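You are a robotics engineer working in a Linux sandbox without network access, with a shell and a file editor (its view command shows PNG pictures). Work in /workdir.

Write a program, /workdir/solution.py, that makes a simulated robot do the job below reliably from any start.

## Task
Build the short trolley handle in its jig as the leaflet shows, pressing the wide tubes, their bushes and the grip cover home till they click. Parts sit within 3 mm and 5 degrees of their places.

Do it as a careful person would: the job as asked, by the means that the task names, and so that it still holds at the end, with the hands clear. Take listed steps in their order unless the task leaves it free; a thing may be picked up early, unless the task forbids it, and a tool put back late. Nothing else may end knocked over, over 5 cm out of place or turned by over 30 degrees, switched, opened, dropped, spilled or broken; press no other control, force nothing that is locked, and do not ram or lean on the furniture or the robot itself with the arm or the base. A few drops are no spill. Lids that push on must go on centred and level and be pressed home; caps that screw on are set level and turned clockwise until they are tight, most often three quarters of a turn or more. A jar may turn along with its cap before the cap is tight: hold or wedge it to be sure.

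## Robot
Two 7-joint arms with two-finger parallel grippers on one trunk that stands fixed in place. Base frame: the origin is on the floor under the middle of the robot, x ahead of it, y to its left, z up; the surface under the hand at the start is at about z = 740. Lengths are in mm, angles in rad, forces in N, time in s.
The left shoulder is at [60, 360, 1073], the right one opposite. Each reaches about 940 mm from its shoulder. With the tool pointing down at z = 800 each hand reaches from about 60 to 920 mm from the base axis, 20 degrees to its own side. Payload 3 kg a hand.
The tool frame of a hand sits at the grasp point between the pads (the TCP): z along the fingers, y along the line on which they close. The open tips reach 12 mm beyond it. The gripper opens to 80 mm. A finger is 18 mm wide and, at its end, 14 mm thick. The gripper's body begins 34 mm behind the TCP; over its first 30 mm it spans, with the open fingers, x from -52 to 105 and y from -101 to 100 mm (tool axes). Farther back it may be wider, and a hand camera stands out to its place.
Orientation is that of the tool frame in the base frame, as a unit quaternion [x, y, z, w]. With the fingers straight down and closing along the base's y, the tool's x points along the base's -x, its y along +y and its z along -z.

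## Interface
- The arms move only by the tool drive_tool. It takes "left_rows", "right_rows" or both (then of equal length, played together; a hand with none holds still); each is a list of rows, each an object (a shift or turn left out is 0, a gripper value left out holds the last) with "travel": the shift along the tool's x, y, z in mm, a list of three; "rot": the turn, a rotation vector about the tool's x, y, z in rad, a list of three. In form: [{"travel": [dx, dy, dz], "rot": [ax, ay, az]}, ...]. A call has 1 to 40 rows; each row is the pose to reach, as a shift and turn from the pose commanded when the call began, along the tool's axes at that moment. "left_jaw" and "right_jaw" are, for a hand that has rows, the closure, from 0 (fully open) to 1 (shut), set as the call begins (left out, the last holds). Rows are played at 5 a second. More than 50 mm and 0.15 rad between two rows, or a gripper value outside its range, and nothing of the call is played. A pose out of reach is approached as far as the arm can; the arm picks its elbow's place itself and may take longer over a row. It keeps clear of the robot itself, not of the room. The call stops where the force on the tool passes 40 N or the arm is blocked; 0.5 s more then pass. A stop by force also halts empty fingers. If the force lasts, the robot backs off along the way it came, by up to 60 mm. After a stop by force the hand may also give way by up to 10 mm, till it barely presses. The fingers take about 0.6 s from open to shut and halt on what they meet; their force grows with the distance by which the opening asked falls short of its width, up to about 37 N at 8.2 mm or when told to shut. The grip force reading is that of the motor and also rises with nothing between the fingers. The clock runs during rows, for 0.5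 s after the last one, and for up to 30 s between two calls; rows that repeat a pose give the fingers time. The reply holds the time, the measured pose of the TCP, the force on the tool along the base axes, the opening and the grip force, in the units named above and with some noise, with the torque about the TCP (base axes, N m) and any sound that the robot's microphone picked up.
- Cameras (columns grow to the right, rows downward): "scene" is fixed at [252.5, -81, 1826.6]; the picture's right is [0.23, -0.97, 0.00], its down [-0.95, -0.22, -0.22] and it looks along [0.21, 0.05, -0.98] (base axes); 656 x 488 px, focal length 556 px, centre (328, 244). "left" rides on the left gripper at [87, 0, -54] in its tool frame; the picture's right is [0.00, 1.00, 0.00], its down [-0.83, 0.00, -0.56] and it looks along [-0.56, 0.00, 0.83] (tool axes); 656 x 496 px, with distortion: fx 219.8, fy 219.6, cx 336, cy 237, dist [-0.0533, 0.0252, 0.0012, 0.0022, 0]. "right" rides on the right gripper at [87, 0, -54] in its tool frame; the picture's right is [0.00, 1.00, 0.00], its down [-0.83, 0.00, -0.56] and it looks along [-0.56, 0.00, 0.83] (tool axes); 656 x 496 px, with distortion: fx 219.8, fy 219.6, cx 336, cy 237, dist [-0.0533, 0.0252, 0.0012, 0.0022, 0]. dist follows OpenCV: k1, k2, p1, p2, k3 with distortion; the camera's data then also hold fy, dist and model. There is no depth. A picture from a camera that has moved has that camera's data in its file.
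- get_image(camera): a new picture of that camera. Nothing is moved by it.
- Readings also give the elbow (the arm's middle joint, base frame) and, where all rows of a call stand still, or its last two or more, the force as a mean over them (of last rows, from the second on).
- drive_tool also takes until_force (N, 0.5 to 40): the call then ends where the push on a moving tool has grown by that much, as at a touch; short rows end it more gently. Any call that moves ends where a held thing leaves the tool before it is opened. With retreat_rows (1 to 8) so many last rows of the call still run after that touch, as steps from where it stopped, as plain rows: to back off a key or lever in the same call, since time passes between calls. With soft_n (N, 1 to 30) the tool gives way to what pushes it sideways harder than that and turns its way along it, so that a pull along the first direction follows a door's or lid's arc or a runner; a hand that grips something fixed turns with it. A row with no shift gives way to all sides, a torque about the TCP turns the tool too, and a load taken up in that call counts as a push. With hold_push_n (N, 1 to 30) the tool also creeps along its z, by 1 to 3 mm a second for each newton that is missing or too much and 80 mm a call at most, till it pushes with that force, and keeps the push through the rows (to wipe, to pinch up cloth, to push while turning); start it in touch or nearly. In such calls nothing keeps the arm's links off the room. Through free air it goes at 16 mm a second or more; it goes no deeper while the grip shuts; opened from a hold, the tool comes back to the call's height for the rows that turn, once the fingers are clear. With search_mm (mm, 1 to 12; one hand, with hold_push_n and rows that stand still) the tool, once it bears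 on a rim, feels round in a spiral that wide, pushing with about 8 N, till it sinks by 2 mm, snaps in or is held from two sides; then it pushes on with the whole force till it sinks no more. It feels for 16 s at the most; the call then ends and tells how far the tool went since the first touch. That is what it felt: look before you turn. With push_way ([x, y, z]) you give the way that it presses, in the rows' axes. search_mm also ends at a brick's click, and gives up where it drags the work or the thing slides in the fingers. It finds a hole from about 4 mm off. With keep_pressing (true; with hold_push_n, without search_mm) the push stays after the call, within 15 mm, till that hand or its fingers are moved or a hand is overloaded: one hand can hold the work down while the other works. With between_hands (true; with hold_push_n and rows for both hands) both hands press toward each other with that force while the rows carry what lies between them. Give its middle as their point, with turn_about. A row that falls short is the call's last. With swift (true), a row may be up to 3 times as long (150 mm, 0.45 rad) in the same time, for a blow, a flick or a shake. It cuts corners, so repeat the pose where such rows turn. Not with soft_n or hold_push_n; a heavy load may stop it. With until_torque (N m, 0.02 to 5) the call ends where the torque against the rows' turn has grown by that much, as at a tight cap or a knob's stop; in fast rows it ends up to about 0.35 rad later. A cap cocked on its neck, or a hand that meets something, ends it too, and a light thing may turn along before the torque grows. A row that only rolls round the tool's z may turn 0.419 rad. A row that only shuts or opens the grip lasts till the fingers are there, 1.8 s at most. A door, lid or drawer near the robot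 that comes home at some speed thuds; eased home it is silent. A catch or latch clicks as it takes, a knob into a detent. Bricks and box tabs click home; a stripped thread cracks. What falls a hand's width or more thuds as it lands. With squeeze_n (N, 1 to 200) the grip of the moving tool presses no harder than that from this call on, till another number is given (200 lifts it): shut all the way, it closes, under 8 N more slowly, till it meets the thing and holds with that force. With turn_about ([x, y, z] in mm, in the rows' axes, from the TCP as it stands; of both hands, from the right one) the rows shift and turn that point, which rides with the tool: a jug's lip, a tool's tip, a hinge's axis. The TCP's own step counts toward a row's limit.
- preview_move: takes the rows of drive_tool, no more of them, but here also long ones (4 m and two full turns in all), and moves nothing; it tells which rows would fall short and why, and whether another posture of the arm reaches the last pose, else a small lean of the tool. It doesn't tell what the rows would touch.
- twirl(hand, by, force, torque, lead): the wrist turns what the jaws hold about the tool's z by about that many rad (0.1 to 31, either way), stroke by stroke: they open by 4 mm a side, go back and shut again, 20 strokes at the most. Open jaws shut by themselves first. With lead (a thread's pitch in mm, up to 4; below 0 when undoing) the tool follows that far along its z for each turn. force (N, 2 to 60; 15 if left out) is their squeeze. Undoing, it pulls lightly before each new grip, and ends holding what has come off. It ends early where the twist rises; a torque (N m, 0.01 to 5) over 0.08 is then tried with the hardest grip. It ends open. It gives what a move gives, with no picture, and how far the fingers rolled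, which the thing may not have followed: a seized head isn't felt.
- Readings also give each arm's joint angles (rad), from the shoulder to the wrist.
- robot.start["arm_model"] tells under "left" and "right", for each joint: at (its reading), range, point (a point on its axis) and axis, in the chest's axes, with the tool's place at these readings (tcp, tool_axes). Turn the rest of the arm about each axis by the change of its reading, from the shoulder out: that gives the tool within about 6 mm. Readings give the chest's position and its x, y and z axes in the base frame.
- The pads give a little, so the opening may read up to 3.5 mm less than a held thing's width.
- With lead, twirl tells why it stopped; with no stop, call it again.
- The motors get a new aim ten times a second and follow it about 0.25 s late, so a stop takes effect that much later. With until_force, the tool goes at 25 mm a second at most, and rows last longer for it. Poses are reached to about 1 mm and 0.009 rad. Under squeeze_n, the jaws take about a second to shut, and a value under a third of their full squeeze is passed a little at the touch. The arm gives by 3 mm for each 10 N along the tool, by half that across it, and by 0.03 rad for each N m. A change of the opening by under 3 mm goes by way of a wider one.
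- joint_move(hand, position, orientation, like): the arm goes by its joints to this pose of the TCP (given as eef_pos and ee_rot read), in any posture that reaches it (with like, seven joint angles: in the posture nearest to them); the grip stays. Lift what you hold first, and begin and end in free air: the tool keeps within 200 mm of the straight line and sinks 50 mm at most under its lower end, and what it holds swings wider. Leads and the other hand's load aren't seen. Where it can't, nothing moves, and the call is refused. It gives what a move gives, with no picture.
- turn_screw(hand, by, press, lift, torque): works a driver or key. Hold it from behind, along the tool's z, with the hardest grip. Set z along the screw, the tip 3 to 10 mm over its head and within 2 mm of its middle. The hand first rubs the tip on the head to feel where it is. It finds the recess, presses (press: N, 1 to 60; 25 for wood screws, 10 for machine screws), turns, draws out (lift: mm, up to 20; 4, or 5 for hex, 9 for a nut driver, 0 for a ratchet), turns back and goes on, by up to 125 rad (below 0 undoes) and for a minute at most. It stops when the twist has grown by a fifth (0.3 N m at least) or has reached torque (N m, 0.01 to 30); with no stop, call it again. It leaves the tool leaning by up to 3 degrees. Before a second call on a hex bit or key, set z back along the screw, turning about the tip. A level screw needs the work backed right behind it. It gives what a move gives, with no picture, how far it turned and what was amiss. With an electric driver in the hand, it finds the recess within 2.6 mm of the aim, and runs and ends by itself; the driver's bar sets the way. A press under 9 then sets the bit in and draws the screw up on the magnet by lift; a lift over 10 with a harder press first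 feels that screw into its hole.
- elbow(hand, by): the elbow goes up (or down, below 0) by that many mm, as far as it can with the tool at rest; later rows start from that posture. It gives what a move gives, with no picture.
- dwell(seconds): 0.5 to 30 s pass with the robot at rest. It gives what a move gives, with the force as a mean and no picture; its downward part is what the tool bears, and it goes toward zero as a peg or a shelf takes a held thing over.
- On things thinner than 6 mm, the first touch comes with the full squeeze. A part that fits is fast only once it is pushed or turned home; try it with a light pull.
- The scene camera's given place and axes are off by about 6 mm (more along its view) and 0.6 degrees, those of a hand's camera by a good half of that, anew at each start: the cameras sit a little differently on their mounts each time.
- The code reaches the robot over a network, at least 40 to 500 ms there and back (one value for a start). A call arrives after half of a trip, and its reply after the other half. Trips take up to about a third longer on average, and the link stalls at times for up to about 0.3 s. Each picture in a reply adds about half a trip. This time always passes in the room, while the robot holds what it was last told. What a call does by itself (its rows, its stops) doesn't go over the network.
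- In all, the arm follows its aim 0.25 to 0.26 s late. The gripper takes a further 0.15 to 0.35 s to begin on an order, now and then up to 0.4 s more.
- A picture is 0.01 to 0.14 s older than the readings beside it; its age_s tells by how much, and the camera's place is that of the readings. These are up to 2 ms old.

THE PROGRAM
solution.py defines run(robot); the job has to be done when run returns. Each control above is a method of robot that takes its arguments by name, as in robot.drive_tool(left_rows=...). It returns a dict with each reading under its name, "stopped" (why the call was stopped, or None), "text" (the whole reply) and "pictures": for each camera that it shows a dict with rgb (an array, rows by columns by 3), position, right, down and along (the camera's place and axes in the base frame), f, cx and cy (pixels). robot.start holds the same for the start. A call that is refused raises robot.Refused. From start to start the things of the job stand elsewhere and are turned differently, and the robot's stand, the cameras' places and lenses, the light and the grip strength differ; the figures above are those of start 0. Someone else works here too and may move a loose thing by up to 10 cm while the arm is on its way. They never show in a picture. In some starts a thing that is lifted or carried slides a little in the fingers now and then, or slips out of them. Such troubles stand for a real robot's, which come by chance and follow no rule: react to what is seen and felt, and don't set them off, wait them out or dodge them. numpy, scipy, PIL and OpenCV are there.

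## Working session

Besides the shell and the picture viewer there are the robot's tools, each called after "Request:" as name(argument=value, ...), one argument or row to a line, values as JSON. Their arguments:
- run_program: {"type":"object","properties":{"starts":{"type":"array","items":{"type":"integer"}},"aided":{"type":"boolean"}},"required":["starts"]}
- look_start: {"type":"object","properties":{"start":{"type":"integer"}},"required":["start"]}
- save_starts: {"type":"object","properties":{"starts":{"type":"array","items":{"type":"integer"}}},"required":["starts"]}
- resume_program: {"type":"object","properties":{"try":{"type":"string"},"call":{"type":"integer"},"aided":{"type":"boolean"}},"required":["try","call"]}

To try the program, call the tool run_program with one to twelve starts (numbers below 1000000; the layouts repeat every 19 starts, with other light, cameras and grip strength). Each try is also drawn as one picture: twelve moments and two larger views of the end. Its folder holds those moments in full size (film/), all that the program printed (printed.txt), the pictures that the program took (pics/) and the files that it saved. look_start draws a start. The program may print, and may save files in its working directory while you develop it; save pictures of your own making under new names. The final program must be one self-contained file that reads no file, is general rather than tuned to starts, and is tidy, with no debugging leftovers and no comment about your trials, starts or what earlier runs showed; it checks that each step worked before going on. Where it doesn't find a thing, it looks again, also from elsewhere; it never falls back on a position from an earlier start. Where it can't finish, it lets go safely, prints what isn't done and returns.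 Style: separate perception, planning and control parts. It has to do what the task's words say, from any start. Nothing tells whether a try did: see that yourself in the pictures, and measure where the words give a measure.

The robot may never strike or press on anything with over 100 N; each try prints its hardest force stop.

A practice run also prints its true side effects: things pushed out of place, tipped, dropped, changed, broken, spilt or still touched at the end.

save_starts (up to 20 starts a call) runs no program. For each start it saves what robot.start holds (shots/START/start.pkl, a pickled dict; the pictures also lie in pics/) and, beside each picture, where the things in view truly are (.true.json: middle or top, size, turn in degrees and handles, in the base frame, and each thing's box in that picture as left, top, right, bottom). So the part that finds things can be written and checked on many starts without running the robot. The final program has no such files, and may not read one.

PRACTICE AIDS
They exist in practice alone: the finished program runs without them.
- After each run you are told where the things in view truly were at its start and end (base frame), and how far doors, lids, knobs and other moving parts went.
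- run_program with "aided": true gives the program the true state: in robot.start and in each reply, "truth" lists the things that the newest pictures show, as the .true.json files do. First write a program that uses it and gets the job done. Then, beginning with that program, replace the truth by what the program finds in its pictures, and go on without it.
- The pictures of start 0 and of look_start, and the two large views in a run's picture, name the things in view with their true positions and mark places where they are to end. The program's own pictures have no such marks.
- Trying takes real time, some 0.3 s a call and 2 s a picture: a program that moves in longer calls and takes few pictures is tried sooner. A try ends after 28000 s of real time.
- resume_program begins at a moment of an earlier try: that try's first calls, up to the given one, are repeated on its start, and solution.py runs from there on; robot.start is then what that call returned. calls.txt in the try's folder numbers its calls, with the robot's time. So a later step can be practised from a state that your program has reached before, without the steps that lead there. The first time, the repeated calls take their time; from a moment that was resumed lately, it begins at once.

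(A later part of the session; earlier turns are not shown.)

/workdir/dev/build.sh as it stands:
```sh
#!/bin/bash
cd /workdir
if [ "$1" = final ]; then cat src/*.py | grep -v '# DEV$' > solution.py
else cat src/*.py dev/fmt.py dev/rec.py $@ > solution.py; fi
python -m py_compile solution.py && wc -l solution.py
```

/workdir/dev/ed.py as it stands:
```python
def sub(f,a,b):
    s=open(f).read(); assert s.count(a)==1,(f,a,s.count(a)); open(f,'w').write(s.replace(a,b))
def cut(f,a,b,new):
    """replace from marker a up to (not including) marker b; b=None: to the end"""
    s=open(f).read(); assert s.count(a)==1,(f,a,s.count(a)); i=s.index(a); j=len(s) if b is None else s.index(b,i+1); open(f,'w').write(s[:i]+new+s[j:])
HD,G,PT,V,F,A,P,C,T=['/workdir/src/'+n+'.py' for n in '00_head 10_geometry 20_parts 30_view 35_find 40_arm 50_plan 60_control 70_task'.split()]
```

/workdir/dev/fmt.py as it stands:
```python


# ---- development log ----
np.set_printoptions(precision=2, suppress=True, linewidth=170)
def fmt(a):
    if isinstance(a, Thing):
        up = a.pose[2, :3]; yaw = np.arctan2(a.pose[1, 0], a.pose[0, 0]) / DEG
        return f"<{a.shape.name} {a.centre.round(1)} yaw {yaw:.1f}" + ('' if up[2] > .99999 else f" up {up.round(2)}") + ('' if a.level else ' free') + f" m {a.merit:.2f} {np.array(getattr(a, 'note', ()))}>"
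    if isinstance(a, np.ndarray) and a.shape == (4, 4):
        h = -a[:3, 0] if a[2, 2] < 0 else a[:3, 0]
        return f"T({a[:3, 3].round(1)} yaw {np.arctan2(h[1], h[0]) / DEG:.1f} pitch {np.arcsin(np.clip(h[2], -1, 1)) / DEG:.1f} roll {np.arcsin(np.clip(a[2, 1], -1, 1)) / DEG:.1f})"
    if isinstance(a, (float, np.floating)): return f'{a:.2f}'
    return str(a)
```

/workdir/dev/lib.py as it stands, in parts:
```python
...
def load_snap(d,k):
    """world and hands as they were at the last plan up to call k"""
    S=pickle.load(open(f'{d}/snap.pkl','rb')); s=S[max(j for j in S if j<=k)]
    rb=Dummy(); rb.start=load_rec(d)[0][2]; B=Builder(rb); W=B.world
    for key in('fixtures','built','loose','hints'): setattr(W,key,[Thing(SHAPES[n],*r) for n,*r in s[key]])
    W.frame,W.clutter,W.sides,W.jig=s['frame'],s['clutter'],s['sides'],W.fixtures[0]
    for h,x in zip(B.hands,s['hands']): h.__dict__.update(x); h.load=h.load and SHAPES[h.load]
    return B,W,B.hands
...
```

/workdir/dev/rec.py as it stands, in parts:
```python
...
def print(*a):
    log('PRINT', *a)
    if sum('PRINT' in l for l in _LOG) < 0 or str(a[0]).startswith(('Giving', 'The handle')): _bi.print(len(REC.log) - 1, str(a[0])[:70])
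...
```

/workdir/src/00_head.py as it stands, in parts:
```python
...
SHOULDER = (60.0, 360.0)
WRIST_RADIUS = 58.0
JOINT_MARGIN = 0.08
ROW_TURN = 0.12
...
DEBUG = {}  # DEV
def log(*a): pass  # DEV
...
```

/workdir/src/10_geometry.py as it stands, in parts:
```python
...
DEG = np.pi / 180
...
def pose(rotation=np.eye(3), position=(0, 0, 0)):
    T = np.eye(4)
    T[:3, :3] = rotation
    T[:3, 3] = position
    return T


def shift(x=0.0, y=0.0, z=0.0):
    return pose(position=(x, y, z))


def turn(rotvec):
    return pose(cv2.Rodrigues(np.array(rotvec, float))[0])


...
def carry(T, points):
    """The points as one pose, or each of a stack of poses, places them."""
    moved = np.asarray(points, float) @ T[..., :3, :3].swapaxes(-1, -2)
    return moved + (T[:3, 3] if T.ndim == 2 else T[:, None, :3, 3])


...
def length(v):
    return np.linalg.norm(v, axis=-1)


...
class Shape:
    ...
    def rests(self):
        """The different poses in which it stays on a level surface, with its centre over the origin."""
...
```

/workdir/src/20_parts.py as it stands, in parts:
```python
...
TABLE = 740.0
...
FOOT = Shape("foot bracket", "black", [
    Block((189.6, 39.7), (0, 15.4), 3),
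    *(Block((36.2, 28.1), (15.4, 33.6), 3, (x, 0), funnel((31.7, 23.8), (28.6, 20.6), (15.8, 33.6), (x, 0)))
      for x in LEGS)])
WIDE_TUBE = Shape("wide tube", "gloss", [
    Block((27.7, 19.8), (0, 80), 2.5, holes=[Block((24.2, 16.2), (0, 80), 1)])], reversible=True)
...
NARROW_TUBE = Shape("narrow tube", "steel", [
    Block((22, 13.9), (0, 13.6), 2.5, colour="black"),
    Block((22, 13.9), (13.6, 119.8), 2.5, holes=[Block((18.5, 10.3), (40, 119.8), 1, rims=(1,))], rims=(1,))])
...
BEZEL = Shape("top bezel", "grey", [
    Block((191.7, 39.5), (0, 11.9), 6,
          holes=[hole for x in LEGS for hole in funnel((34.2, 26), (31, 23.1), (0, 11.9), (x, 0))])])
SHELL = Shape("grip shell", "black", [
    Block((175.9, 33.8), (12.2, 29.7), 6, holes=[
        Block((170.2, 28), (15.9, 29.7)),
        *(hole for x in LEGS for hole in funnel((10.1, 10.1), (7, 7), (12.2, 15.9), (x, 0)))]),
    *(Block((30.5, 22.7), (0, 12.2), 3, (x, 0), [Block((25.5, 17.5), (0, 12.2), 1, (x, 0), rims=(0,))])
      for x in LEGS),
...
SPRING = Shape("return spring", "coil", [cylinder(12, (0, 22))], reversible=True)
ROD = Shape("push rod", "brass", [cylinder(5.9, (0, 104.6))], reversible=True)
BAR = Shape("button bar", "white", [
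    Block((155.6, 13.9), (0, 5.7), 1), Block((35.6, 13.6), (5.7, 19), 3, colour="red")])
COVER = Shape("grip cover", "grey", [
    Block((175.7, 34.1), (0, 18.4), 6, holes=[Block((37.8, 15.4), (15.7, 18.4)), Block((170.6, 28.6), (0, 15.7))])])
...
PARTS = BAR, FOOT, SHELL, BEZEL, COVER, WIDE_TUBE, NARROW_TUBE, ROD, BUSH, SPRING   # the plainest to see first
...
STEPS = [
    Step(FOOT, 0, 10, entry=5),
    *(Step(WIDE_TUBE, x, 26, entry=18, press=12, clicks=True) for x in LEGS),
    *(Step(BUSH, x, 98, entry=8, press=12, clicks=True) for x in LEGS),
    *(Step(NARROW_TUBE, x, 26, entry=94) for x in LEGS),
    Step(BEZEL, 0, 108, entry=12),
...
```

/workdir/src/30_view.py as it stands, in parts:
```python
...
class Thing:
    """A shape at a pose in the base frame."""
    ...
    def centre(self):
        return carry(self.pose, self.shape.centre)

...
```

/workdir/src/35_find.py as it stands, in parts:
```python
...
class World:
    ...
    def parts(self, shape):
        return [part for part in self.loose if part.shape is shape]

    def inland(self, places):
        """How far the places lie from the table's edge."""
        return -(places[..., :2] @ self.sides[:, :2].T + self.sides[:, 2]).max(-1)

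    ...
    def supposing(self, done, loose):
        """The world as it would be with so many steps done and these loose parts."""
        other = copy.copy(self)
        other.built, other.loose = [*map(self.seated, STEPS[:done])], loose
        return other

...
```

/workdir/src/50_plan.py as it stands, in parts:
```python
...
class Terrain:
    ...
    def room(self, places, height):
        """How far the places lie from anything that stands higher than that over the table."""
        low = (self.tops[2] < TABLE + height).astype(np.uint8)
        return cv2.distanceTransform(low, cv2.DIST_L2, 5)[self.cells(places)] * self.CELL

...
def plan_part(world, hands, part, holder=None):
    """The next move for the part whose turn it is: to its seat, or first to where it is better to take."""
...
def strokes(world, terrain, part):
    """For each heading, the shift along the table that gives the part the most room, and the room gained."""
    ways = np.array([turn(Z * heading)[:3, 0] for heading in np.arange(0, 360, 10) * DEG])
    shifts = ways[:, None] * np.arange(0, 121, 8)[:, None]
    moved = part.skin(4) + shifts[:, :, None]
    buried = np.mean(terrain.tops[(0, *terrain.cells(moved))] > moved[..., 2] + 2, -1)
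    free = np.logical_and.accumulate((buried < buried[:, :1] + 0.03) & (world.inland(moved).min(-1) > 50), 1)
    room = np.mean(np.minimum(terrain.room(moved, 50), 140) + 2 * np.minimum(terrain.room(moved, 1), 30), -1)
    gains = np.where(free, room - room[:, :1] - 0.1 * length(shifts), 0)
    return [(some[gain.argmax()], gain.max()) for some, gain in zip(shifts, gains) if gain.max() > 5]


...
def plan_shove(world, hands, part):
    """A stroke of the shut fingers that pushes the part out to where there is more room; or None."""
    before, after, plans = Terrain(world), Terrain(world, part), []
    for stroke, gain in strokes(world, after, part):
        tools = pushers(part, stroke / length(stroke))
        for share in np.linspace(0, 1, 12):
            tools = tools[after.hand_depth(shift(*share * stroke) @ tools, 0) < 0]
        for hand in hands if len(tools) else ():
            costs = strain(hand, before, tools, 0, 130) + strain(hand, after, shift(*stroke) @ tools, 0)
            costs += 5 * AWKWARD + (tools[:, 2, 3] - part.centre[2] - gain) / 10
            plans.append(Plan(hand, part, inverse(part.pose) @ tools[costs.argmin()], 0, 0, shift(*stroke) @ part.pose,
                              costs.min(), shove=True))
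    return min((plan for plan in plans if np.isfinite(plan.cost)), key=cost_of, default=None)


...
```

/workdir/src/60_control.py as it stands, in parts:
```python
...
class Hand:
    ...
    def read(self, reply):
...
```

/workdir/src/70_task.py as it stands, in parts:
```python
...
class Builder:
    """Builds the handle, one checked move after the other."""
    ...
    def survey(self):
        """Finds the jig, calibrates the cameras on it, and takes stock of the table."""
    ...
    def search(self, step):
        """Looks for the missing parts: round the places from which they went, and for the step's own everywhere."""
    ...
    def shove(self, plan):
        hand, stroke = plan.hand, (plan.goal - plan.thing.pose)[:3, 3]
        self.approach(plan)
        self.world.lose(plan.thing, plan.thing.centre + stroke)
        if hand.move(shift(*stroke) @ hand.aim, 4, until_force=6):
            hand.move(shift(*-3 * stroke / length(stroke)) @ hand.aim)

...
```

```bash
cd /workdir; cat > dev/t30.py <<'E'
"""far parts: is there a plan"""
exec(open('/workdir/dev/lib.py').read()); cv2.setNumThreads(1)
B,W0,hands=load_snap('runs/041_start309',270)
print('inland',[ (x,round(float(W0.inland(np.array([x,-450.]))))) for x in (850,900,950,1000)])
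for h in hands: h.failures=[]
for name in sys.argv[1:]:
    sh=[s for s in PARTS if name in s.name][0]; done=[k for k,s in enumerate(STEPS) if s.shape is sh][0]
    rest=min(sh.rests,key=lambda T:carry(T,sh.corners)[:,2].max()) if sh in (WIDE_TUBE,NARROW_TUBE,ROD,SPRING) else sh.rests[0]
    lw=rest[:3,sh.size.argmax()]; h0=np.arctan2(lw[1],lw[0])
    for r in (790,815,840,870,900):
        s=f'{sh.name} r {r}:'; t=time.time()
        for yaw in (0,30,60,90):
            b=-10*DEG
            part=Thing(sh,shift(60+r*np.cos(b),-360+r*np.sin(b),TABLE)@turn(Z*(b+yaw*DEG-h0))@rest)
            W=W0.supposing(done,[part]); p=plan_part(W,hands,part)
            s+=f' | {yaw} '+('-' if not p else ('seat' if p.step else 'relay' if p.relay else 'rough' if p.rough else 'shove%s p%d'%((p.goal-part.pose)[:2,3].round(),np.degrees(np.arccos(-(part.pose@p.grasp)[2,2]))) if p.shove else 'aside')+f' {p.cost:.0f}')
        print(s,'%.0fs'%(time.time()-t),flush=True)
E
(timeout 500 python dev/t30.py wide rod spring > /tmp/a.txt 2>&1 &) ; timeout 500 python dev/t30.py cover bar foot narrow > /tmp/b.txt 2>&1; sleep 5; cat /tmp/a.txt /tmp/b.txt
```

```text
inland [(850, 170), (900, 170), (950, 155), (1000, 114)]
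wide tube r 790: | 0 seat 5 | 30 seat 5 | 60 seat 4 | 90 aside 9 8s
wide tube r 815: | 0 seat 5 | 30 seat 5 | 60 seat 4 | 90 shove[-24.  -4.] p24 22 18s
wide tube r 840: | 0 seat 5 | 30 seat 5 | 60 seat 4 | 90 shove[-38. 105.] p35 22 20s
wide tube r 870: | 0 seat 5 | 30 seat 6 | 60 shove[-60. 104.] p45 21 | 90 shove[-41. 113.] p45 25 29s
wide tube r 900: | 0 seat 5 | 30 - | 60 - | 90 - 38s
push rod r 790: | 0 relay 3 | 30 relay 3 | 60 relay 3 | 90 relay 3 22s
push rod r 815: | 0 relay 3 | 30 relay 3 | 60 relay 3 | 90 shove[-16.   3.] p12 21 19s
push rod r 840: | 0 relay 4 | 30 relay 4 | 60 shove[-62.  36.] p24 20 | 90 shove[-47.   8.] p24 20 17s
push rod r 870: | 0 relay 6 | 30 shove[-60. 104.] p45 22 | 60 shove[-77.  92.] p35 20 | 90 shove[-72.   0.] p45 20 14s
push rod r 900: | 0 - | 30 - | 60 - | 90 - 10s
return spring r 790: | 0 relay 8 | 30 relay 8 | 60 relay 8 | 90 relay 8 19s
return spring r 815: | 0 relay 8 | 30 relay 8 | 60 relay 8 | 90 rough 10 14s
inland [(850, 170), (900, 170), (950, 155), (1000, 114)]
grip cover r 790: | 0 seat 0 | 30 seat 0 | 60 seat 0 | 90 seat 0 1s
grip cover r 815: | 0 seat 1 | 30 seat 1 | 60 seat 1 | 90 - 9s
grip cover r 840: | 0 seat 2 | 30 seat 2 | 60 seat 3 | 90 - 9s
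grip cover r 870: | 0 seat 3 | 30 seat 3 | 60 seat 9 | 90 - 9s
grip cover r 900: | 0 seat 4 | 30 seat 6 | 60 - | 90 - 17s
button bar r 790: | 0 seat 1 | 30 seat 0 | 60 seat 0 | 90 seat 1 1s
button bar r 815: | 0 seat 1 | 30 seat 1 | 60 seat 1 | 90 - 4s
button bar r 840: | 0 seat 2 | 30 seat 2 | 60 seat 4 | 90 - 3s
button bar r 870: | 0 seat 3 | 30 seat 5 | 60 - | 90 - 6s
button bar r 900: | 0 seat 7 | 30 - | 60 - | 90 - 10s
foot bracket r 790: | 0 seat 2 | 30 seat 2 | 60 seat 2 | 90 seat 2 2s
foot bracket r 815: | 0 seat 3 | 30 seat 2 | 60 seat 3 | 90 - 6s
foot bracket r 840: | 0 seat 3 | 30 seat 4 | 60 seat 6 | 90 - 6s
foot bracket r 870: | 0 seat 5 | 30 seat 5 | 60 seat 9 | 90 - 7s
foot bracket r 900: | 0 seat 6 | 30 seat 7 | 60 - | 90 - 9s
narrow tube r 790: | 0 relay 2 | 30 relay 2 | 60 relay 2 | 90 relay 3 30s
narrow tube r 815: | 0 relay 2 | 30 relay 2 | 60 relay 3 | 90 shove[-24.   0.] p24 21 26s
narrow tube r 840: | 0 relay 3 | 30 relay 3 | 60 relay 4 | 90 shove[-47.   8.] p24 20 27s
narrow tube r 870: | 0 relay 3 | 30 relay 4 | 60 shove[-60. 104.] p35 20 | 90 - 22s
narrow tube r 900: | 0 relay 4 | 30 relay 5 | 60 - | 90 - 19s
```

```bash
cd /workdir; cat > /tmp/e.py <<'E'
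exec(open('/workdir/dev/ed.py').read())
sub(P,'''    """For each heading, the shift along the table that gives the part the most room, and the room gained."""''',
'''    """For each heading, the shift along the table that does most for the part's room and reach, and that gain."""''')
sub(P,'''    gains = np.where(free, room - room[:, :1] - 0.1 * length(shifts), 0)
''','''    room -= np.maximum(length(np.abs(part.centre + shifts)[..., :2] - SHOULDER) - EASY_REACH, 0)
    gains = np.where(free, room - room[:, :1] - 0.1 * length(shifts), 0)
''')
sub(P,'pushes the part out to where there is more room; or None.','pushes the part to where it is easier to get at; or None.')
sub(HD,'''WRIST_RADIUS = 58.0
''','''EASY_REACH = 760.0                          # within which a hand can point straight down at the table
WRIST_RADIUS = 58.0
''')
E
python /tmp/e.py; cat dev/rec.py; (timeout 300 python dev/t30.py wide bezel > /tmp/a.txt 2>&1 &) ; timeout 300 python dev/t30.py cover bar foot shell > /tmp/b.txt 2>&1; sleep 5; cat /tmp/a.txt /tmp/b.txt
```

```text
# ---- development recorder ----
import pickle as _pickle, time as _time, traceback as _tb, builtins as _bi
_LOG = []; REC = None
def log(*a):
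    _LOG.append(f"{len(REC.log) - 1 if REC else 0:4d} " + ' '.join(map(fmt, a))); open('log.txt', 'a').write(_LOG[-1] + '\n')
def print(*a):
    log('PRINT', *a)
    if sum('PRINT' in l for l in _LOG) < 0 or str(a[0]).startswith(('Giving', 'The handle')): _bi.print(len(REC.log) - 1, str(a[0])[:70])
def trace(hand, poses, options, reply):
    o = {k: (round(v, 2) if isinstance(v, float) else v) for k, v in options.items() if 'rows' not in k}
    ex = {k[:24]: v for k, v in reply.items() if 'reach' in k or k == 'heard'}
    log('   .', f"{reply['clock']:.0f}s", hand.side[0], len(poses), hand.tool, 'e', (hand.tool - poses[-1])[:3, 3].round(1), 'F', hand.force.round(1), 'w', hand.opening, o or '', (reply['stopped'] or '')[:70].replace('the force on the tool changed by as mu', 'TOUCH'), ex or '')
_SNAP = {}
def snapshot(b):
    w = b.world; f = lambda ts: [(t.shape.name, t.pose, t.level, t.merit) for t in ts]
    _SNAP[len(REC.log) - 1] = dict(fixtures=f(w.fixtures), built=f(w.built), loose=f(w.loose), hints=f(w.hints), frame=w.frame, clutter=w.clutter, sides=w.sides,
        hands=[dict(tool=h.tool, aim=h.aim, mount=h.mount, load=h.load and h.load.name, grasp=h.grasp, width=h.width, opening=h.opening, failures=list(h.failures), joints=h.joints, rough=h.rough, overhang=h.overhang) for h in b.hands])
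class _Rec:
    def __init__(s, robot):
        s.r = robot; s.start = robot.start; s.Refused = robot.Refused; s.log = []; s.t = 0
        s.log.append(('start', {}, s.strip(robot.start)))
    def strip(s, r):
        r = dict(r)
        for c, p in (r.get('pictures') or {}).items(): cv2.imwrite(f'v_{len(s.log):04d}_{c}.png', np.asarray(p['rgb'], np.uint8)[..., ::-1])
        if r.get('pictures'): r['pictures'] = {c: {k: v for k, v in p.items() if k != 'rgb'} for c, p in r['pictures'].items()}
        return r
    def __getattr__(s, name):
        def call(**kw):
            t = _time.time()
            if len(s.log) > CALL_LIMIT: raise RuntimeError('too many calls')
            try: r = getattr(s.r, name)(**kw)
            except s.Refused as e:
                s.log.append((name, kw, str(e))); raise
            s.t += _time.time() - t; s.log.append((name, kw, s.strip(r)))
            if name == 'get_image': log('   . look', kw['camera'])
            return r
        return call
CALL_LIMIT = 900
_run = run
def run(robot):
    global REC
    REC = r = _Rec(robot); t = _time.time()
    try: _run(r)
    except Exception: log(_tb.format_exc()); _bi.print(_tb.format_exc()[-200:])
    finally:
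        open('log.txt', 'w').write('\n'.join(_LOG) + '\n')
        _pickle.dump(_SNAP, open('snap.pkl', 'wb'))
        _pickle.dump(r.log, open('rec.pkl', 'wb')); _bi.print(f'{len(r.log)} calls, real {_time.time()-t:.0f} s, robot {r.t:.0f} s, cpu {_time.process_time():.0f} s, {__import__("resource").getrusage(0).ru_maxrss // 1024} MB')
inland [(850, 170), (900, 170), (950, 155), (1000, 114)]
wide tube r 790: | 0 seat 5 | 30 seat 5 | 60 seat 4 | 90 aside 9 14s
wide tube r 815: | 0 seat 5 | 30 seat 5 | 60 seat 4 | 90 shove[-55.  10.] p24 17 30s
wide tube r 840: | 0 seat 5 | 30 seat 5 | 60 seat 4 | 90 shove[-76.  44.] p35 14 21s
wide tube r 870: | 0 seat 5 | 30 seat 6 | 60 shove[-92.  77.] p45 12 | 90 shove[-41. 113.] p45 19 32s
wide tube r 900: | 0 seat 5 | 30 - | 60 - | 90 - 44s
top bezel r 790: | 0 seat 1 | 30 seat 1 | 60 seat 1 | 90 seat 1 1s
top bezel r 815: | 0 seat 1 | 30 seat 2 | 60 seat 3 | 90 - 7s
top bezel r 840: | 0 seat 3 | 30 seat 3 | 60 seat 6 | 90 - 7s
top bezel r 870: | 0 seat 5 | 30 seat 5 | 60 seat 10 | 90 - 14s
return spring r 840: | 0 relay 8 | 30 relay 9 | 60 relay 12 | 90 rough 10 16s
return spring r 870: | 0 relay 10 | 30 shove[-41. -49.] p45 21 | 60 rough 12 | 90 rough 12 17s
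return spring r 900: | 0 - | 30 - | 60 - | 90 - 13s
inland [(850, 170), (900, 170), (950, 155), (1000, 114)]
grip cover r 790: | 0 seat 0 | 30 seat 0 | 60 seat 0 | 90 seat 0 3s
grip cover r 815: | 0 seat 1 | 30 seat 1 | 60 seat 1 | 90 - 15s
grip cover r 840: | 0 seat 2 | 30 seat 2 | 60 seat 3 | 90 - 15s
grip cover r 870: | 0 seat 3 | 30 seat 3 | 60 seat 9 | 90 - 10s
grip cover r 900: | 0 seat 4 | 30 seat 6 | 60 - | 90 - 19s
button bar r 790: | 0 seat 1 | 30 seat 0 | 60 seat 0 | 90 seat 1 1s
button bar r 815: | 0 seat 1 | 30 seat 1 | 60 seat 1 | 90 - 4s
button bar r 840: | 0 seat 2 | 30 seat 2 | 60 seat 4 | 90 - 4s
button bar r 870: | 0 seat 3 | 30 seat 5 | 60 - | 90 - 7s
button bar r 900: | 0 seat 7 | 30 - | 60 - | 90 - 11s
foot bracket r 790: | 0 seat 2 | 30 seat 2 | 60 seat 2 | 90 seat 2 2s
foot bracket r 815: | 0 seat 3 | 30 seat 2 | 60 seat 3 | 90 - 6s
foot bracket r 840: | 0 seat 3 | 30 seat 4 | 60 seat 6 | 90 - 7s
foot bracket r 870: | 0 seat 5 | 30 seat 5 | 60 seat 9 | 90 - 8s
foot bracket r 900: | 0 seat 6 | 30 seat 7 | 60 - | 90 - 10s
grip shell r 790: | 0 seat 0 | 30 seat 0 | 60 seat 0 | 90 seat 0 5s
grip shell r 815: | 0 seat 1 | 30 seat 1 | 60 seat 1 | 90 - 11s
grip shell r 840: | 0 seat 2 | 30 seat 2 | 60 seat 4 | 90 - 11s
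grip shell r 870: | 0 seat 3 | 30 seat 3 | 60 seat 9 | 90 - 11s
grip shell r 900: | 0 seat 4 | 30 seat 5 | 60 - | 90 - 17s
```

```bash
cd /workdir; pkill -f t30.py; cat > /tmp/e.py <<'E'
exec(open('/workdir/dev/ed.py').read())
sub(P,'''    free = np.logical_and.accumulate((buried < buried[:, :1] + 0.03) & (world.inland(moved).min(-1) > 50), 1)
''','''    inland = np.minimum(world.inland(moved).min(-1), 50)
    free = np.logical_and.accumulate((buried < buried[:, :1] + 0.03) & (inland >= inland[:, :1]), 1)
''')
E
python /tmp/e.py; sed -i 's/for r in (790,815,840,870,900)/for r in (815,840,870)/; s/for yaw in (0,30,60,90)/for yaw in (60,90)/' dev/t30.py; (timeout 300 python dev/t30.py shell bezel narrow > /tmp/a2.txt 2>&1 &) ; timeout 300 python dev/t30.py cover bar foot > /tmp/b2.txt 2>&1; sleep 25; cat /tmp/a2.txt /tmp/b2.txt
```

```text
inland [(850, 170), (900, 170), (950, 155), (1000, 114)]
grip shell r 815: | 60 seat 1 | 90 shove[-56.   0.] p24 17 14s
grip shell r 840: | 60 seat 4 | 90 shove[-76.  44.] p35 14 12s
grip shell r 870: | 60 seat 9 | 90 - 12s
top bezel r 815: | 60 seat 3 | 90 shove[-49.  41.] p24 16 8s
top bezel r 840: | 60 seat 6 | 90 shove[-83.  30.] p35 14 8s
top bezel r 870: | 60 seat 10 | 90 shove[  0. 104.] p45 26 14s
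narrow tube r 815: | 60 relay 3 | 90 shove[-56.   0.] p24 16 18s
narrow tube r 840: | 60 relay 4 | 90 shove[-79.  14.] p24 13 14s
inland [(850, 170), (900, 170), (950, 155), (1000, 114)]
grip cover r 815: | 60 seat 1 | 90 shove[-55.  10.] p24 16 13s
grip cover r 840: | 60 seat 3 | 90 shove[-76.  44.] p35 14 12s
grip cover r 870: | 60 seat 9 | 90 shove[  0. 104.] p45 28 11s
button bar r 815: | 60 seat 1 | 90 shove[-55.  10.] p12 17 7s
button bar r 840: | 60 seat 4 | 90 shove[-76.  44.] p24 13 5s
button bar r 870: | 60 shove[-104.   60.] p45 10 | 90 shove[-104.   60.] p45 10 9s
foot bracket r 815: | 60 seat 3 | 90 shove[-56.   0.] p24 15 8s
foot bracket r 840: | 60 seat 6 | 90 shove[-83.  30.] p35 13 9s
foot bracket r 870: | 60 seat 9 | 90 - 6s
```

```bash
cd /workdir; cat > dev/x3.py <<'E'

# ---- practice: raking parts in with leaning fingers ----
_pushers = pushers
def pushers(part, way):
    T = _pushers(part, way); return T[T[:, :3, 2] @ way < -DEBUG['lean']]
def build(self):
    global EASY_REACH
    self.survey(); W = self.world
    for lean in (0.36, 0.54):
      for sh in (COVER, SHELL, BEZEL, FOOT, BAR):
        for part in W.parts(sh):
            DEBUG['lean'] = lean; EASY_REACH = length(np.abs(part.centre[:2]) - SHOULDER) - 45
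            plan = plan_shove(W, self.hands, part); was = part.centre
            log('PRINT SHOVE', part, plan and (plan.goal - part.pose)[:3, 3], plan and part.pose @ plan.grasp)
            if plan:
                try: self.shove(plan)
                except Trouble as t: print(t)
                self.search([s for s in STEPS if s.shape is sh][0])
                log('PRINT MOVED', *[(p.centre - was).round() for p in W.parts(sh)], *W.parts(sh))
Builder.build = build
E
bash dev/build.sh dev/x3.py
```

```text
2474 solution.py
```

Request:
run_program(
  starts=[310,313],
  aided=true,
)

```text
start 310: the program ran to its end; ended at 480 s after 209 calls; force stops 0; side effects: none; picture: runs/042_start310/film.png
truly, at the start (base frame, mm): foot bracket middle [514.0, 313.0, 757.0], turned 100.0 degrees; top bezel middle [619.0, 428.0, 746.0], turned -92.0 degrees; grip shell middle [781.0, 242.0, 762.0], turned 89.0 degrees; button bar middle [517.0, -177.0, 750.0], turned -72.0 degrees; narrow tube middle [679.0, -111.0, 808.0], turned -96.0 degrees; push rod middle [673.0, -171.0, 800.0], turned -96.0 degrees; return spring middle [497.0, 97.0, 751.0], turned -175.0 degrees; narrow tube middle [739.0, -118.0, 808.0], turned -96.0 degrees; push rod middle [733.0, -177.0, 800.0], turned -96.0 degrees; return spring middle [846.0, 5.0, 751.0], turned 19.0 degrees; grip cover middle [709.0, 335.0, 749.0], turned 100.0 degrees; wide tube middle [822.0, -65.0, 780.0], turned -14.0 degrees; guide bush middle [609.0, -292.0, 751.0], turned 126.0 degrees; wide tube middle [833.0, 165.0, 780.0], turned 176.0 degrees; guide bush middle [749.0, 82.0, 751.0], turned -49.0 degrees; spring stand middle [595.0, -202.0, 748.0], turned -90.0 degrees
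truly, at the end (base frame, mm): foot bracket middle [514.0, 313.0, 757.0], turned 100.0 degrees; top bezel middle [581.0, 436.0, 746.0], turned -99.0 degrees; grip shell middle [755.0, 247.0, 762.0], turned 84.0 degrees; button bar middle [517.0, -177.0, 750.0], turned -72.0 degrees; narrow tube middle [679.0, -111.0, 808.0], turned -96.0 degrees; push rod middle [673.0, -171.0, 800.0], turned -96.0 degrees; return spring middle [497.0, 97.0, 751.0], turned -175.0 degrees; narrow tube middle [739.0, -118.0, 808.0], turned -96.0 degrees; push rod middle [733.0, -177.0, 800.0], turned -96.0 degrees; return spring middle [846.0, 5.0, 751.0], turned 19.0 degrees; grip cover middle [688.0, 324.0, 749.0], turned 105.0 degrees; wide tube middle [822.0, -65.0, 780.0], turned -14.0 degrees; guide bush middle [609.0, -292.0, 751.0], turned 126.0 degrees; wide tube middle [833.0, 165.0, 780.0], turned 176.0 degrees; guide bush middle [749.0, 82.0, 751.0], turned -49.0 degrees
210 calls, real 307 s, robot 209 s, cpu 93 s, 771 MB

start 313: the program ran to its end; ended at 500 s after 233 calls; force stops 0; side effects: none; picture: runs/042_start313/film.png
truly, at the start (base frame, mm): foot bracket middle [470.0, 420.0, 757.0], turned 95.0 degrees; top bezel middle [463.0, 148.0, 746.0], turned 113.0 degrees; grip shell middle [585.0, 243.0, 762.0], turned -72.0 degrees; button bar middle [523.0, -90.0, 750.0], turned -78.0 degrees; narrow tube middle [628.0, -278.0, 808.0], turned -89.0 degrees; push rod middle [630.0, -338.0, 800.0], turned -89.0 degrees; return spring middle [696.0, -49.0, 751.0], turned -171.0 degrees; narrow tube middle [688.0, -276.0, 808.0], turned -89.0 degrees; push rod middle [690.0, -336.0, 800.0], turned -89.0 degrees; return spring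 middle [778.0, -280.0, 751.0], turned -179.0 degrees; grip cover middle [737.0, 304.0, 749.0], turned -68.0 degrees; wide tube middle [445.0, -161.0, 780.0], turned 49.0 degrees; guide bush middle [459.0, -34.0, 751.0], turned 168.0 degrees; wide tube middle [755.0, -142.0, 780.0], turned 143.0 degrees; guide bush middle [833.0, -225.0, 751.0], turned 90.0 degrees; tube stand middle [658.0, -273.0, 755.0], turned -89.0 degrees
truly, at the end (base frame, mm): foot bracket middle [470.0, 420.0, 757.0], turned 95.0 degrees; top bezel middle [465.0, 153.0, 746.0], turned 115.0 degrees; grip shell middle [534.0, 236.0, 762.0], turned -81.0 degrees; button bar middle [510.0, -96.0, 750.0], turned -72.0 degrees; narrow tube middle [628.0, -278.0, 808.0], turned -89.0 degrees; push rod middle [630.0, -338.0, 800.0], turned -89.0 degrees; return spring middle [696.0, -49.0, 751.0], turned -171.0 degrees; narrow tube middle [688.0, -276.0, 808.0], turned -89.0 degrees; push rod middle [690.0, -336.0, 800.0], turned -89.0 degrees; return spring middle [778.0, -280.0, 751.0], turned -179.0 degrees; grip cover middle [671.0, 262.0, 749.0], turned -63.0 degrees; wide tube middle [445.0, -161.0, 780.0], turned 49.0 degrees; guide bush middle [459.0, -35.0, 751.0], turned 168.0 degrees; wide tube middle [755.0, -142.0, 780.0], turned 143.0 degrees; guide bush middle [833.0, -225.0, 751.0], turned 90.0 degrees
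234 calls, real 325 s, robot 222 s, cpu 98 s, 743 MB
```

```bash
cd /workdir; for d in runs/042*; do grep -h 'PRINT\|TOUCH' $d/log.txt | sed 's/m 0\.[0-9]* \[[^]]*\]//' | cut -c1-200; done
```

```text
  60 PRINT SHOVE <grip cover [708.7 334.9 749.2] yaw -80.1 > [-9.72 55.15  0.  ] T([726.6 233.5 769. ] yaw 100.0 pitch -24.0 roll 0.0)
  67 PRINT the part is not where it was
  83 PRINT MOVED [-0.  0.  0.] <grip cover [708.5 334.9 749.2] yaw -80.1 >
  83 PRINT SHOVE <grip shell [781.4 241.7 761.9] yaw 89.3 > [-30.07  10.94   0.  ] T([814.4 229.7 780.3] yaw -20.0 pitch 24.0 roll 0.0)
 108 PRINT MOVED [-22.   5.   0.] <grip shell [759.4 246.9 761.9] yaw 84.8 >
 108 PRINT SHOVE <top bezel [619.6 428.1 746. ] yaw -92.6 > [-47.27   8.34   0.  ] T([654.8 421.9 759.2] yaw -10.0 pitch 24.0 roll 0.0)
 134 PRINT MOVED [-39.   8.   0.] <top bezel [581.  436.1 746. ] yaw -98.8 >
 134 PRINT SHOVE <foot bracket [513.9 313.2 756.8] yaw 100.6 > None None
 134 PRINT SHOVE <button bar [ 516.2 -177.   749.5] yaw -72.1 > None None
 134 PRINT SHOVE <grip cover [708.5 334.9 749.2] yaw -80.1 > [-27.71 -16.     0.  ] T([735.9 350.7 769.2] yaw -150.0 pitch -45.0 roll 0.0)
 159 PRINT MOVED [-20. -11.   0.] <grip cover [688.4 324.  749.2] yaw 104.7 >
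 159 PRINT SHOVE <grip shell [759.4 246.9 761.9] yaw 84.8 > [-31.51   5.56   0.  ] T([789.6 241.6 775.5] yaw 170.0 pitch -35.0 roll 0.0)
 169    . 396s l 10 T([780.1 242.  775.7] yaw 170.1 pitch -35.0 roll -0.2) e [22.1 -5.   0.3] F [0.8 0.4 0.4] w 0.30 {'until_force': 6} stopped in row 4 (left hand): TOUCHch 
 186 PRINT MOVED [-4. -0.  0.] <grip shell [755.3 246.8 761.9] yaw 84.1 >
 186 PRINT SHOVE <top bezel [581.  436.1 746. ] yaw -98.8 > [-16.42 -45.11   0.  ] T([618.6 539.4 759.6] yaw -110.0 pitch -35.0 roll 0.0)
 192 PRINT the part is not where it was
 208 PRINT MOVED [-0. -0.  0.] <top bezel [580.8 435.9 746. ] yaw -98.8 >
 208 PRINT SHOVE <foot bracket [513.9 313.2 756.8] yaw 100.6 > None None
 208 PRINT SHOVE <button bar [ 516.2 -177.   749.5] yaw -72.1 > None None
 209 PRINT Not fitted: foot bracket, wide tube, wide tube, guide bush, guide bush, narrow tube, narrow tube, top bezel, grip shell, return spring, return spring, push rod, push rod, button bar, grip c
  58 PRINT SHOVE <grip cover [736.8 303.8 749.2] yaw -67.6 > [-67.41 -56.57   0.  ] T([763.6 326.2 763.6] yaw -140.0 pitch -24.0 roll 0.0)
  87 PRINT MOVED [-66. -42.   0.] <grip cover [670.7 261.6 749.2] yaw 117.1 >
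  87 PRINT SHOVE <grip shell [585.2 243.2 761.9] yaw 108.3 > [-47.27  -8.34   0.  ] T([617.7 248.9 775.2] yaw 10.0 pitch 24.0 roll 0.0)
 119 PRINT MOVED [-38.  -7.   0.] <grip shell [546.9 236.7 761.9] yaw -79.6 >
 119 PRINT SHOVE <top bezel [463.1 148.2 746. ] yaw -67.2 > [ 9.72 55.15  0.  ] T([455.8  86.9 762.9] yaw 50.0 pitch -35.0 roll 0.0)
 131    . 285s r 16 T([458.4  98.8 763.5] yaw 49.9 pitch -34.9 roll 0.0) e [ -7.  -43.    0.5] F [-0.1 -0.9  0.7] w 0.00 {'until_force': 6} stopped in row 5 (right hand): TOUCHc 
 149 PRINT MOVED [2. 5. 0.] <top bezel [465.3 153.1 746. ] yaw -65.4 >
 149 PRINT SHOVE <foot bracket [469.7 420.1 756.8] yaw 95.2 > None None
 149 PRINT SHOVE <button bar [523.  -90.  749.5] yaw -77.5 > [-18.39 -15.43   0.  ] T([542.8 -73.3 769.6] yaw -140.0 pitch -24.0 roll 0.0)
 176 PRINT MOVED [-13.  -6.   0.] <button bar [509.6 -95.9 749.5] yaw 107.7 >
 176 PRINT SHOVE <grip cover [670.7 261.6 749.2] yaw 117.1 > [-38.31 105.25   0.  ] T([705.4 166.2 769.4] yaw 110.0 pitch -35.0 roll 0.0)
 184 PRINT the part is not where it was
 202 PRINT MOVED [-0.  0.  0.] <grip cover [670.6 261.8 749.2] yaw 117.2 >
 202 PRINT SHOVE <grip shell [546.9 236.7 761.9] yaw -79.6 > [-48.   0.   0.] T([578.1 236.7 780.7] yaw 180.0 pitch -35.0 roll 0.0)
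 213    . 449s r 14 T([556.8 237.2 781.6] yaw -180.0 pitch -35.1 roll 0.0) e [26.6  0.4  0.9] F [-0.3  0.4  0.8] w 0.00 {'until_force': 6} stopped in row 8 (right hand): TOUCHc 
 232 PRINT MOVED [-12.  -0.   0.] <grip shell [534.5 236.2 761.9] yaw 99.6 >
 232 PRINT SHOVE <top bezel [465.3 153.1 746. ] yaw -65.4 > None None
 232 PRINT SHOVE <foot bracket [469.7 420.1 756.8] yaw 95.2 > None None
 232 PRINT SHOVE <button bar [509.6 -95.9 749.5] yaw 107.7 > None None
 233 PRINT Not fitted: foot bracket, wide tube, wide tube, guide bush, guide bush, narrow tube, narrow tube, top bezel, grip shell, return spring, return spring, push rod, push rod, button bar, grip c
```

```bash
cd /workdir; rm -rf keep/src_043; cp -r src keep/src_043; bash dev/build.sh final; cp solution.py keep/solution_043.py; grep -n 'DEBUG\|log(\|trace(\|snapshot\|DEV\|given_mount\|\.note\|open(' solution.py | grep -v 'np.log('; awk 'length>120' solution.py | wc -l; python -m pyflakes solution.py 2>&1 | head
```

```text
2359 solution.py
0
python3.13: No module named pyflakes
```

Request:
run_program(
  starts=[220,221,222,223,224],
)

```text
start 220: the program ran to its end; ended at 1036 s after 498 calls; force stops 0; side effects: none; picture: runs/043_start220/film.png
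truly, at the start (base frame, mm): foot bracket middle [495.0, 427.0, 757.0], turned -91.0 degrees; top bezel middle [580.0, 436.0, 746.0], turned -83.0 degrees; grip shell middle [692.0, 502.0, 762.0], turned -77.0 degrees; button bar middle [517.0, 112.0, 750.0], turned 71.0 degrees; narrow tube middle [705.0, -84.0, 808.0], turned -97.0 degrees; push rod middle [698.0, -144.0, 800.0], turned -97.0 degrees; return spring middle [604.0, -232.0, 751.0], turned -43.0 degrees; narrow tube middle [765.0, -92.0, 808.0], turned -97.0 degrees; push rod middle [757.0, -151.0, 800.0], turned -97.0 degrees; return spring middle [704.0, 116.0, 751.0], turned 24.0 degrees; grip cover middle [760.0, 295.0, 749.0], turned -126.0 degrees; wide tube middle [838.0, -107.0, 780.0], turned -177.0 degrees; guide bush middle [726.0, -277.0, 751.0], turned 57.0 degrees; wide tube middle [885.0, -40.0, 780.0], turned -164.0 degrees; guide bush middle [754.0, 157.0, 751.0], turned 126.0 degrees; spring stand middle [595.0, -152.0, 748.0], turned -90.0 degrees
truly, at the end (base frame, mm): foot bracket middle [635.0, 200.0, 767.0], turned -90.0 degrees; top bezel middle [636.0, 200.0, 854.0], turned -90.0 degrees; grip shell middle [636.0, 199.0, 896.0], turned -90.0 degrees; button bar middle [635.0, 198.0, 922.0], turned 91.0 degrees; narrow tube middle [636.0, 129.0, 826.0], turned -90.0 degrees; narrow tube middle [635.0, 269.0, 826.0], turned 90.0 degrees; grip cover middle [636.0, 199.0, 914.0], turned -90.0 degrees; wide tube middle [635.0, 270.0, 806.0], turned -90.0 degrees; guide bush middle [635.0, 270.0, 849.0], turned -90.0 degrees; wide tube middle [635.0, 130.0, 806.0], turned -90.0 degrees; guide bush middle [635.0, 130.0, 849.0], turned -89.0 degrees
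The handle is built.

start 221: the program ran to its end; ended at 913 s after 419 calls; force stops 0; side effects: none; picture: runs/043_start221/film.png
truly, at the start (base frame, mm): foot bracket middle [515.0, 210.0, 757.0], turned 86.0 degrees; top bezel middle [618.0, 403.0, 746.0], turned -106.0 degrees; grip shell middle [792.0, 64.0, 762.0], turned -92.0 degrees; button bar middle [488.0, -179.0, 750.0], turned 93.0 degrees; narrow tube middle [664.0, -187.0, 808.0], turned -89.0 degrees; push rod middle [665.0, -247.0, 800.0], turned -89.0 degrees; return spring middle [828.0, -194.0, 751.0], turned 2.0 degrees; narrow tube middle [724.0, -186.0, 808.0], turned -89.0 degrees; push rod middle [725.0, -246.0, 800.0], turned -89.0 degrees; return spring middle [595.0, -105.0, 751.0], turned 152.0 degrees; grip cover middle [769.0, 279.0, 749.0], turned 66.0 degrees; wide tube middle [520.0, 73.0, 780.0], turned -125.0 degrees; guide bush middle [510.0, -32.0, 751.0], turned -131.0 degrees; wide tube middle [526.0, -316.0, 780.0], turned 1.0 degrees; guide bush middle [561.0, -165.0, 751.0], turned 140.0 degrees; leaflet middle [970.0, 150.0, 873.0], turned -79.0 degrees
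truly, at the end (base frame, mm): foot bracket middle [635.0, 49.0, 767.0], turned 90.0 degrees; top bezel middle [636.0, 49.0, 854.0], turned -90.0 degrees; grip shell middle [636.0, 49.0, 896.0], turned -90.0 degrees; button bar middle [636.0, 49.0, 922.0], turned 90.0 degrees; narrow tube middle [636.0, -21.0, 826.0], turned -90.0 degrees; narrow tube middle [636.0, 119.0, 826.0], turned -90.0 degrees; grip cover middle [636.0, 49.0, 914.0], turned 90.0 degrees; wide tube middle [635.0, -21.0, 806.0], turned -90.0 degrees; guide bush middle [635.0, -21.0, 849.0], turned -90.0 degrees; wide tube middle [636.0, 119.0, 806.0], turned 90.0 degrees; guide bush middle [636.0, 119.0, 849.0], turned 90.0 degrees
The handle is built.

start 222: the program ran to its end; ended at 1083 s after 473 calls; force stops 0; side effects: none; picture: runs/043_start222/film.png
truly, at the start (base frame, mm): foot bracket middle [456.0, 358.0, 757.0], turned 107.0 degrees; top bezel middle [561.0, 449.0, 746.0], turned -92.0 degrees; grip shell middle [707.0, 264.0, 762.0], turned 72.0 degrees; button bar middle [431.0, -121.0, 750.0], turned -89.0 degrees; narrow tube middle [640.0, -122.0, 808.0], turned -101.0 degrees; push rod middle [629.0, -181.0, 800.0], turned -101.0 degrees; return spring middle [494.0, -172.0, 751.0], turned 160.0 degrees; narrow tube middle [699.0, -133.0, 808.0], turned -101.0 degrees; push rod middle [688.0, -192.0, 800.0], turned -101.0 degrees; return spring middle [489.0, -234.0, 751.0], turned 142.0 degrees; grip cover middle [688.0, 477.0, 749.0], turned -54.0 degrees; wide tube middle [435.0, -253.0, 780.0], turned -67.0 degrees; guide bush middle [686.0, -281.0, 751.0], turned -8.0 degrees; wide tube middle [475.0, 6.0, 780.0], turned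 36.0 degrees; guide bush middle [476.0, 108.0, 751.0], turned 158.0 degrees; spring stand middle [545.0, -202.0, 748.0], turned -90.0 degrees
truly, at the end (base frame, mm): foot bracket middle [585.0, 150.0, 767.0], turned 90.0 degrees; top bezel middle [585.0, 150.0, 854.0], turned 90.0 degrees; grip shell middle [585.0, 150.0, 896.0], turned 90.0 degrees; button bar middle [585.0, 150.0, 922.0], turned -90.0 degrees; narrow tube middle [585.0, 80.0, 826.0], turned -90.0 degrees; narrow tube middle [585.0, 220.0, 826.0], turned -90.0 degrees; grip cover middle [585.0, 150.0, 914.0], turned -90.0 degrees; wide tube middle [585.0, 220.0, 806.0], turned -90.0 degrees; guide bush middle [585.0, 80.0, 849.0], turned -90.0 degrees; wide tube middle [585.0, 80.0, 806.0], turned 90.0 degrees; guide bush middle [585.0, 220.0, 849.0], turned 90.0 degrees
top bezel: the fingers met something
return spring: the part has slid in the fingers
The handle is built.

start 223: the program ran to its end; ended at 1046 s after 538 calls; force stops 0; side effects: none; picture: runs/043_start223/film.png
truly, at the start (base frame, mm): foot bracket middle [409.0, 374.0, 757.0], turned -98.0 degrees; top bezel middle [508.0, 340.0, 746.0], turned -90.0 degrees; grip shell middle [636.0, 345.0, 762.0], turned -91.0 degrees; button bar middle [495.0, -191.0, 750.0], turned -8.0 degrees; narrow tube middle [624.0, -193.0, 808.0], turned -90.0 degrees; push rod middle [624.0, -253.0, 800.0], turned -90.0 degrees; return spring middle [431.0, -466.0, 751.0], turned -81.0 degrees; narrow tube middle [684.0, -193.0, 808.0], turned -90.0 degrees; push rod middle [684.0, -253.0, 800.0], turned -90.0 degrees; return spring middle [510.0, -440.0, 751.0], turned 0.0 degrees; grip cover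 middle [709.0, 193.0, 749.0], turned -97.0 degrees; wide tube middle [644.0, -340.0, 755.0], turned 166.0 degrees; guide bush middle [570.0, -341.0, 751.0], turned -156.0 degrees; wide tube middle [658.0, 15.0, 780.0], turned 30.0 degrees; guide bush middle [675.0, -355.0, 751.0], turned 171.0 degrees; spring stand middle [495.0, -302.0, 748.0], turned -90.0 degrees
truly, at the end (base frame, mm): foot bracket middle [535.0, 50.0, 767.0], turned -90.0 degrees; top bezel middle [535.0, 49.0, 854.0], turned -90.0 degrees; grip shell middle [536.0, 49.0, 896.0], turned -90.0 degrees; button bar middle [536.0, 49.0, 922.0], turned -90.0 degrees; grip cover middle [536.0, 49.0, 914.0], turned -90.0 degrees; wide tube middle [535.0, 120.0, 806.0], turned -90.0 degrees; guide bush middle [535.0, 120.0, 849.0], turned -90.0 degrees; wide tube middle [535.0, -20.0, 806.0], turned 90.0 degrees; guide bush middle [535.0, -20.0, 849.0], turned 90.0 degrees
foot bracket: the part slipped out of the fingers
guide bush: the part has slid in the fingers
top bezel: the part slipped out of the fingers
top bezel: the part has slid in the fingers
grip cover: the part slipped out of the fingers
The handle is built.

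start 224: the program ran to its end; ended at 916 s after 446 calls; force stops 0; side effects: none; picture: runs/043_start224/film.png
truly, at the start (base frame, mm): foot bracket middle [478.0, 392.0, 757.0], turned -90.0 degrees; top bezel middle [556.0, 396.0, 746.0], turned -104.0 degrees; grip shell middle [461.0, 166.0, 762.0], turned 100.0 degrees; button bar middle [455.0, -299.0, 750.0], turned 59.0 degrees; narrow tube middle [614.0, -162.0, 808.0], turned -87.0 degrees; push rod middle [616.0, -222.0, 800.0], turned -87.0 degrees; return spring middle [506.0, -20.0, 751.0], turned -108.0 degrees; narrow tube middle [674.0, -159.0, 808.0], turned -87.0 degrees; push rod middle [676.0, -219.0, 800.0], turned -87.0 degrees; return spring middle [678.0, -2.0, 751.0], turned -141.0 degrees; grip cover middle [726.0, 277.0, 749.0], turned -124.0 degrees; wide tube middle [536.0, -172.0, 780.0], turned -180.0 degrees; guide bush middle [464.0, 3.0, 751.0], turned 101.0 degrees; wide tube middle [775.0, -116.0, 780.0], turned -140.0 degrees; guide bush middle [676.0, 112.0, 751.0], turned 24.0 degrees; tube stand middle [643.0, -156.0, 755.0], turned -87.0 degrees
truly, at the end (base frame, mm): foot bracket middle [585.0, 100.0, 767.0], turned -90.0 degrees; top bezel middle [585.0, 99.0, 854.0], turned -90.0 degrees; grip shell middle [585.0, 99.0, 896.0], turned 90.0 degrees; button bar middle [586.0, 99.0, 922.0], turned 90.0 degrees; narrow tube middle [585.0, 169.0, 826.0], turned -90.0 degrees; narrow tube middle [585.0, 29.0, 826.0], turned -90.0 degrees; grip cover middle [585.0, 99.0, 914.0], turned -90.0 degrees; wide tube middle [585.0, 30.0, 806.0], turned -91.0 degrees; guide bush middle [585.0, 170.0, 849.0], turned 89.0 degrees; wide tube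 middle [585.0, 170.0, 806.0], turned -90.0 degrees; guide bush middle [585.0, 30.0, 849.0], turned 90.0 degrees
button bar: the part is not where it was
The handle is built.
```

```bash
cd /workdir; python dev/inner.py 043_start220:636:199 043_start221:636:49 043_start222:585:150 043_start223:536:49 043_start224:585:99; cat dev/inner.py
```

```text
"""inner.py DIR:x:y ... -> pics/m.png : for each try the picture that best shows both rod heads"""
import sys,glob,json,numpy as np,cv2
out=[]
for a in sys.argv[1:]:
    d,x,y=a.split(':'); d=glob.glob('/workdir/runs/'+d)[0]; c=np.array([float(x),float(y),905.]); best=(-9,None)
    for f in sorted(glob.glob(d+'/pics/*.png'),key=lambda f:int(f.split('/')[-1].split('_')[0]))[-26:]:
        if 'scene' in f: continue
        p=json.load(open(f[:-3]+'json')); R=np.array([p['right'],p['down'],p['along']]); q=R@(c-p['position'])
        if q[2]<60 or np.linalg.norm(q)>300: continue
        K=np.array([[p['f'],0,p['cx']],[0,p['fy'],p['cy']],[0,0,1.]]); proj=lambda P:cv2.projectPoints(P.reshape(-1,3),np.zeros(3),np.zeros(3),K,np.array(p['dist'],float))[0].astype('f')
        im=cv2.imread(f); br=np.log(im[...,1]+12.)-np.log(im[...,0]+12.); sc=[]
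        for s in (70,-70):
            u,v=proj(R@(c+[0,s,3]-p['position'])).ravel().astype(int); sc.append(br[v-4:v+5,u-4:u+5].max() if 4<u<650 and 4<v<400 else -1)
        if min(sc)<=best[0]: continue
        w=(c-p['position']); dist=np.linalg.norm(w); w/=dist; r=np.array([0,-1.,0]); r-=w*(w@r); r/=np.linalg.norm(r); dn=np.cross(w,r)
        W,H=400,150; u,v=np.meshgrid(np.arange(W)-W/2,np.arange(H)-H/2); s=1/(1.9*dist)
        t=cv2.remap(im,proj((w+u[...,None]*s*r+v[...,None]*s*dn)@R.T).reshape(H,W,2),None,cv2.INTER_CUBIC); t=(255*(t/255.)**0.7).astype('u1')
        cv2.putText(t,d.split('start')[1]+' '+f.split('/')[-1][:5],(2,11),0,.4,(0,0,255)); best=(min(sc),t)
    out.append(best[1])
out+=[0*out[0]]*(-len(out)%3)
cv2.imwrite('/workdir/pics/m.png',np.vstack([np.hstack(out[i:i+3]) for i in range(0,len(out),3)]))
```

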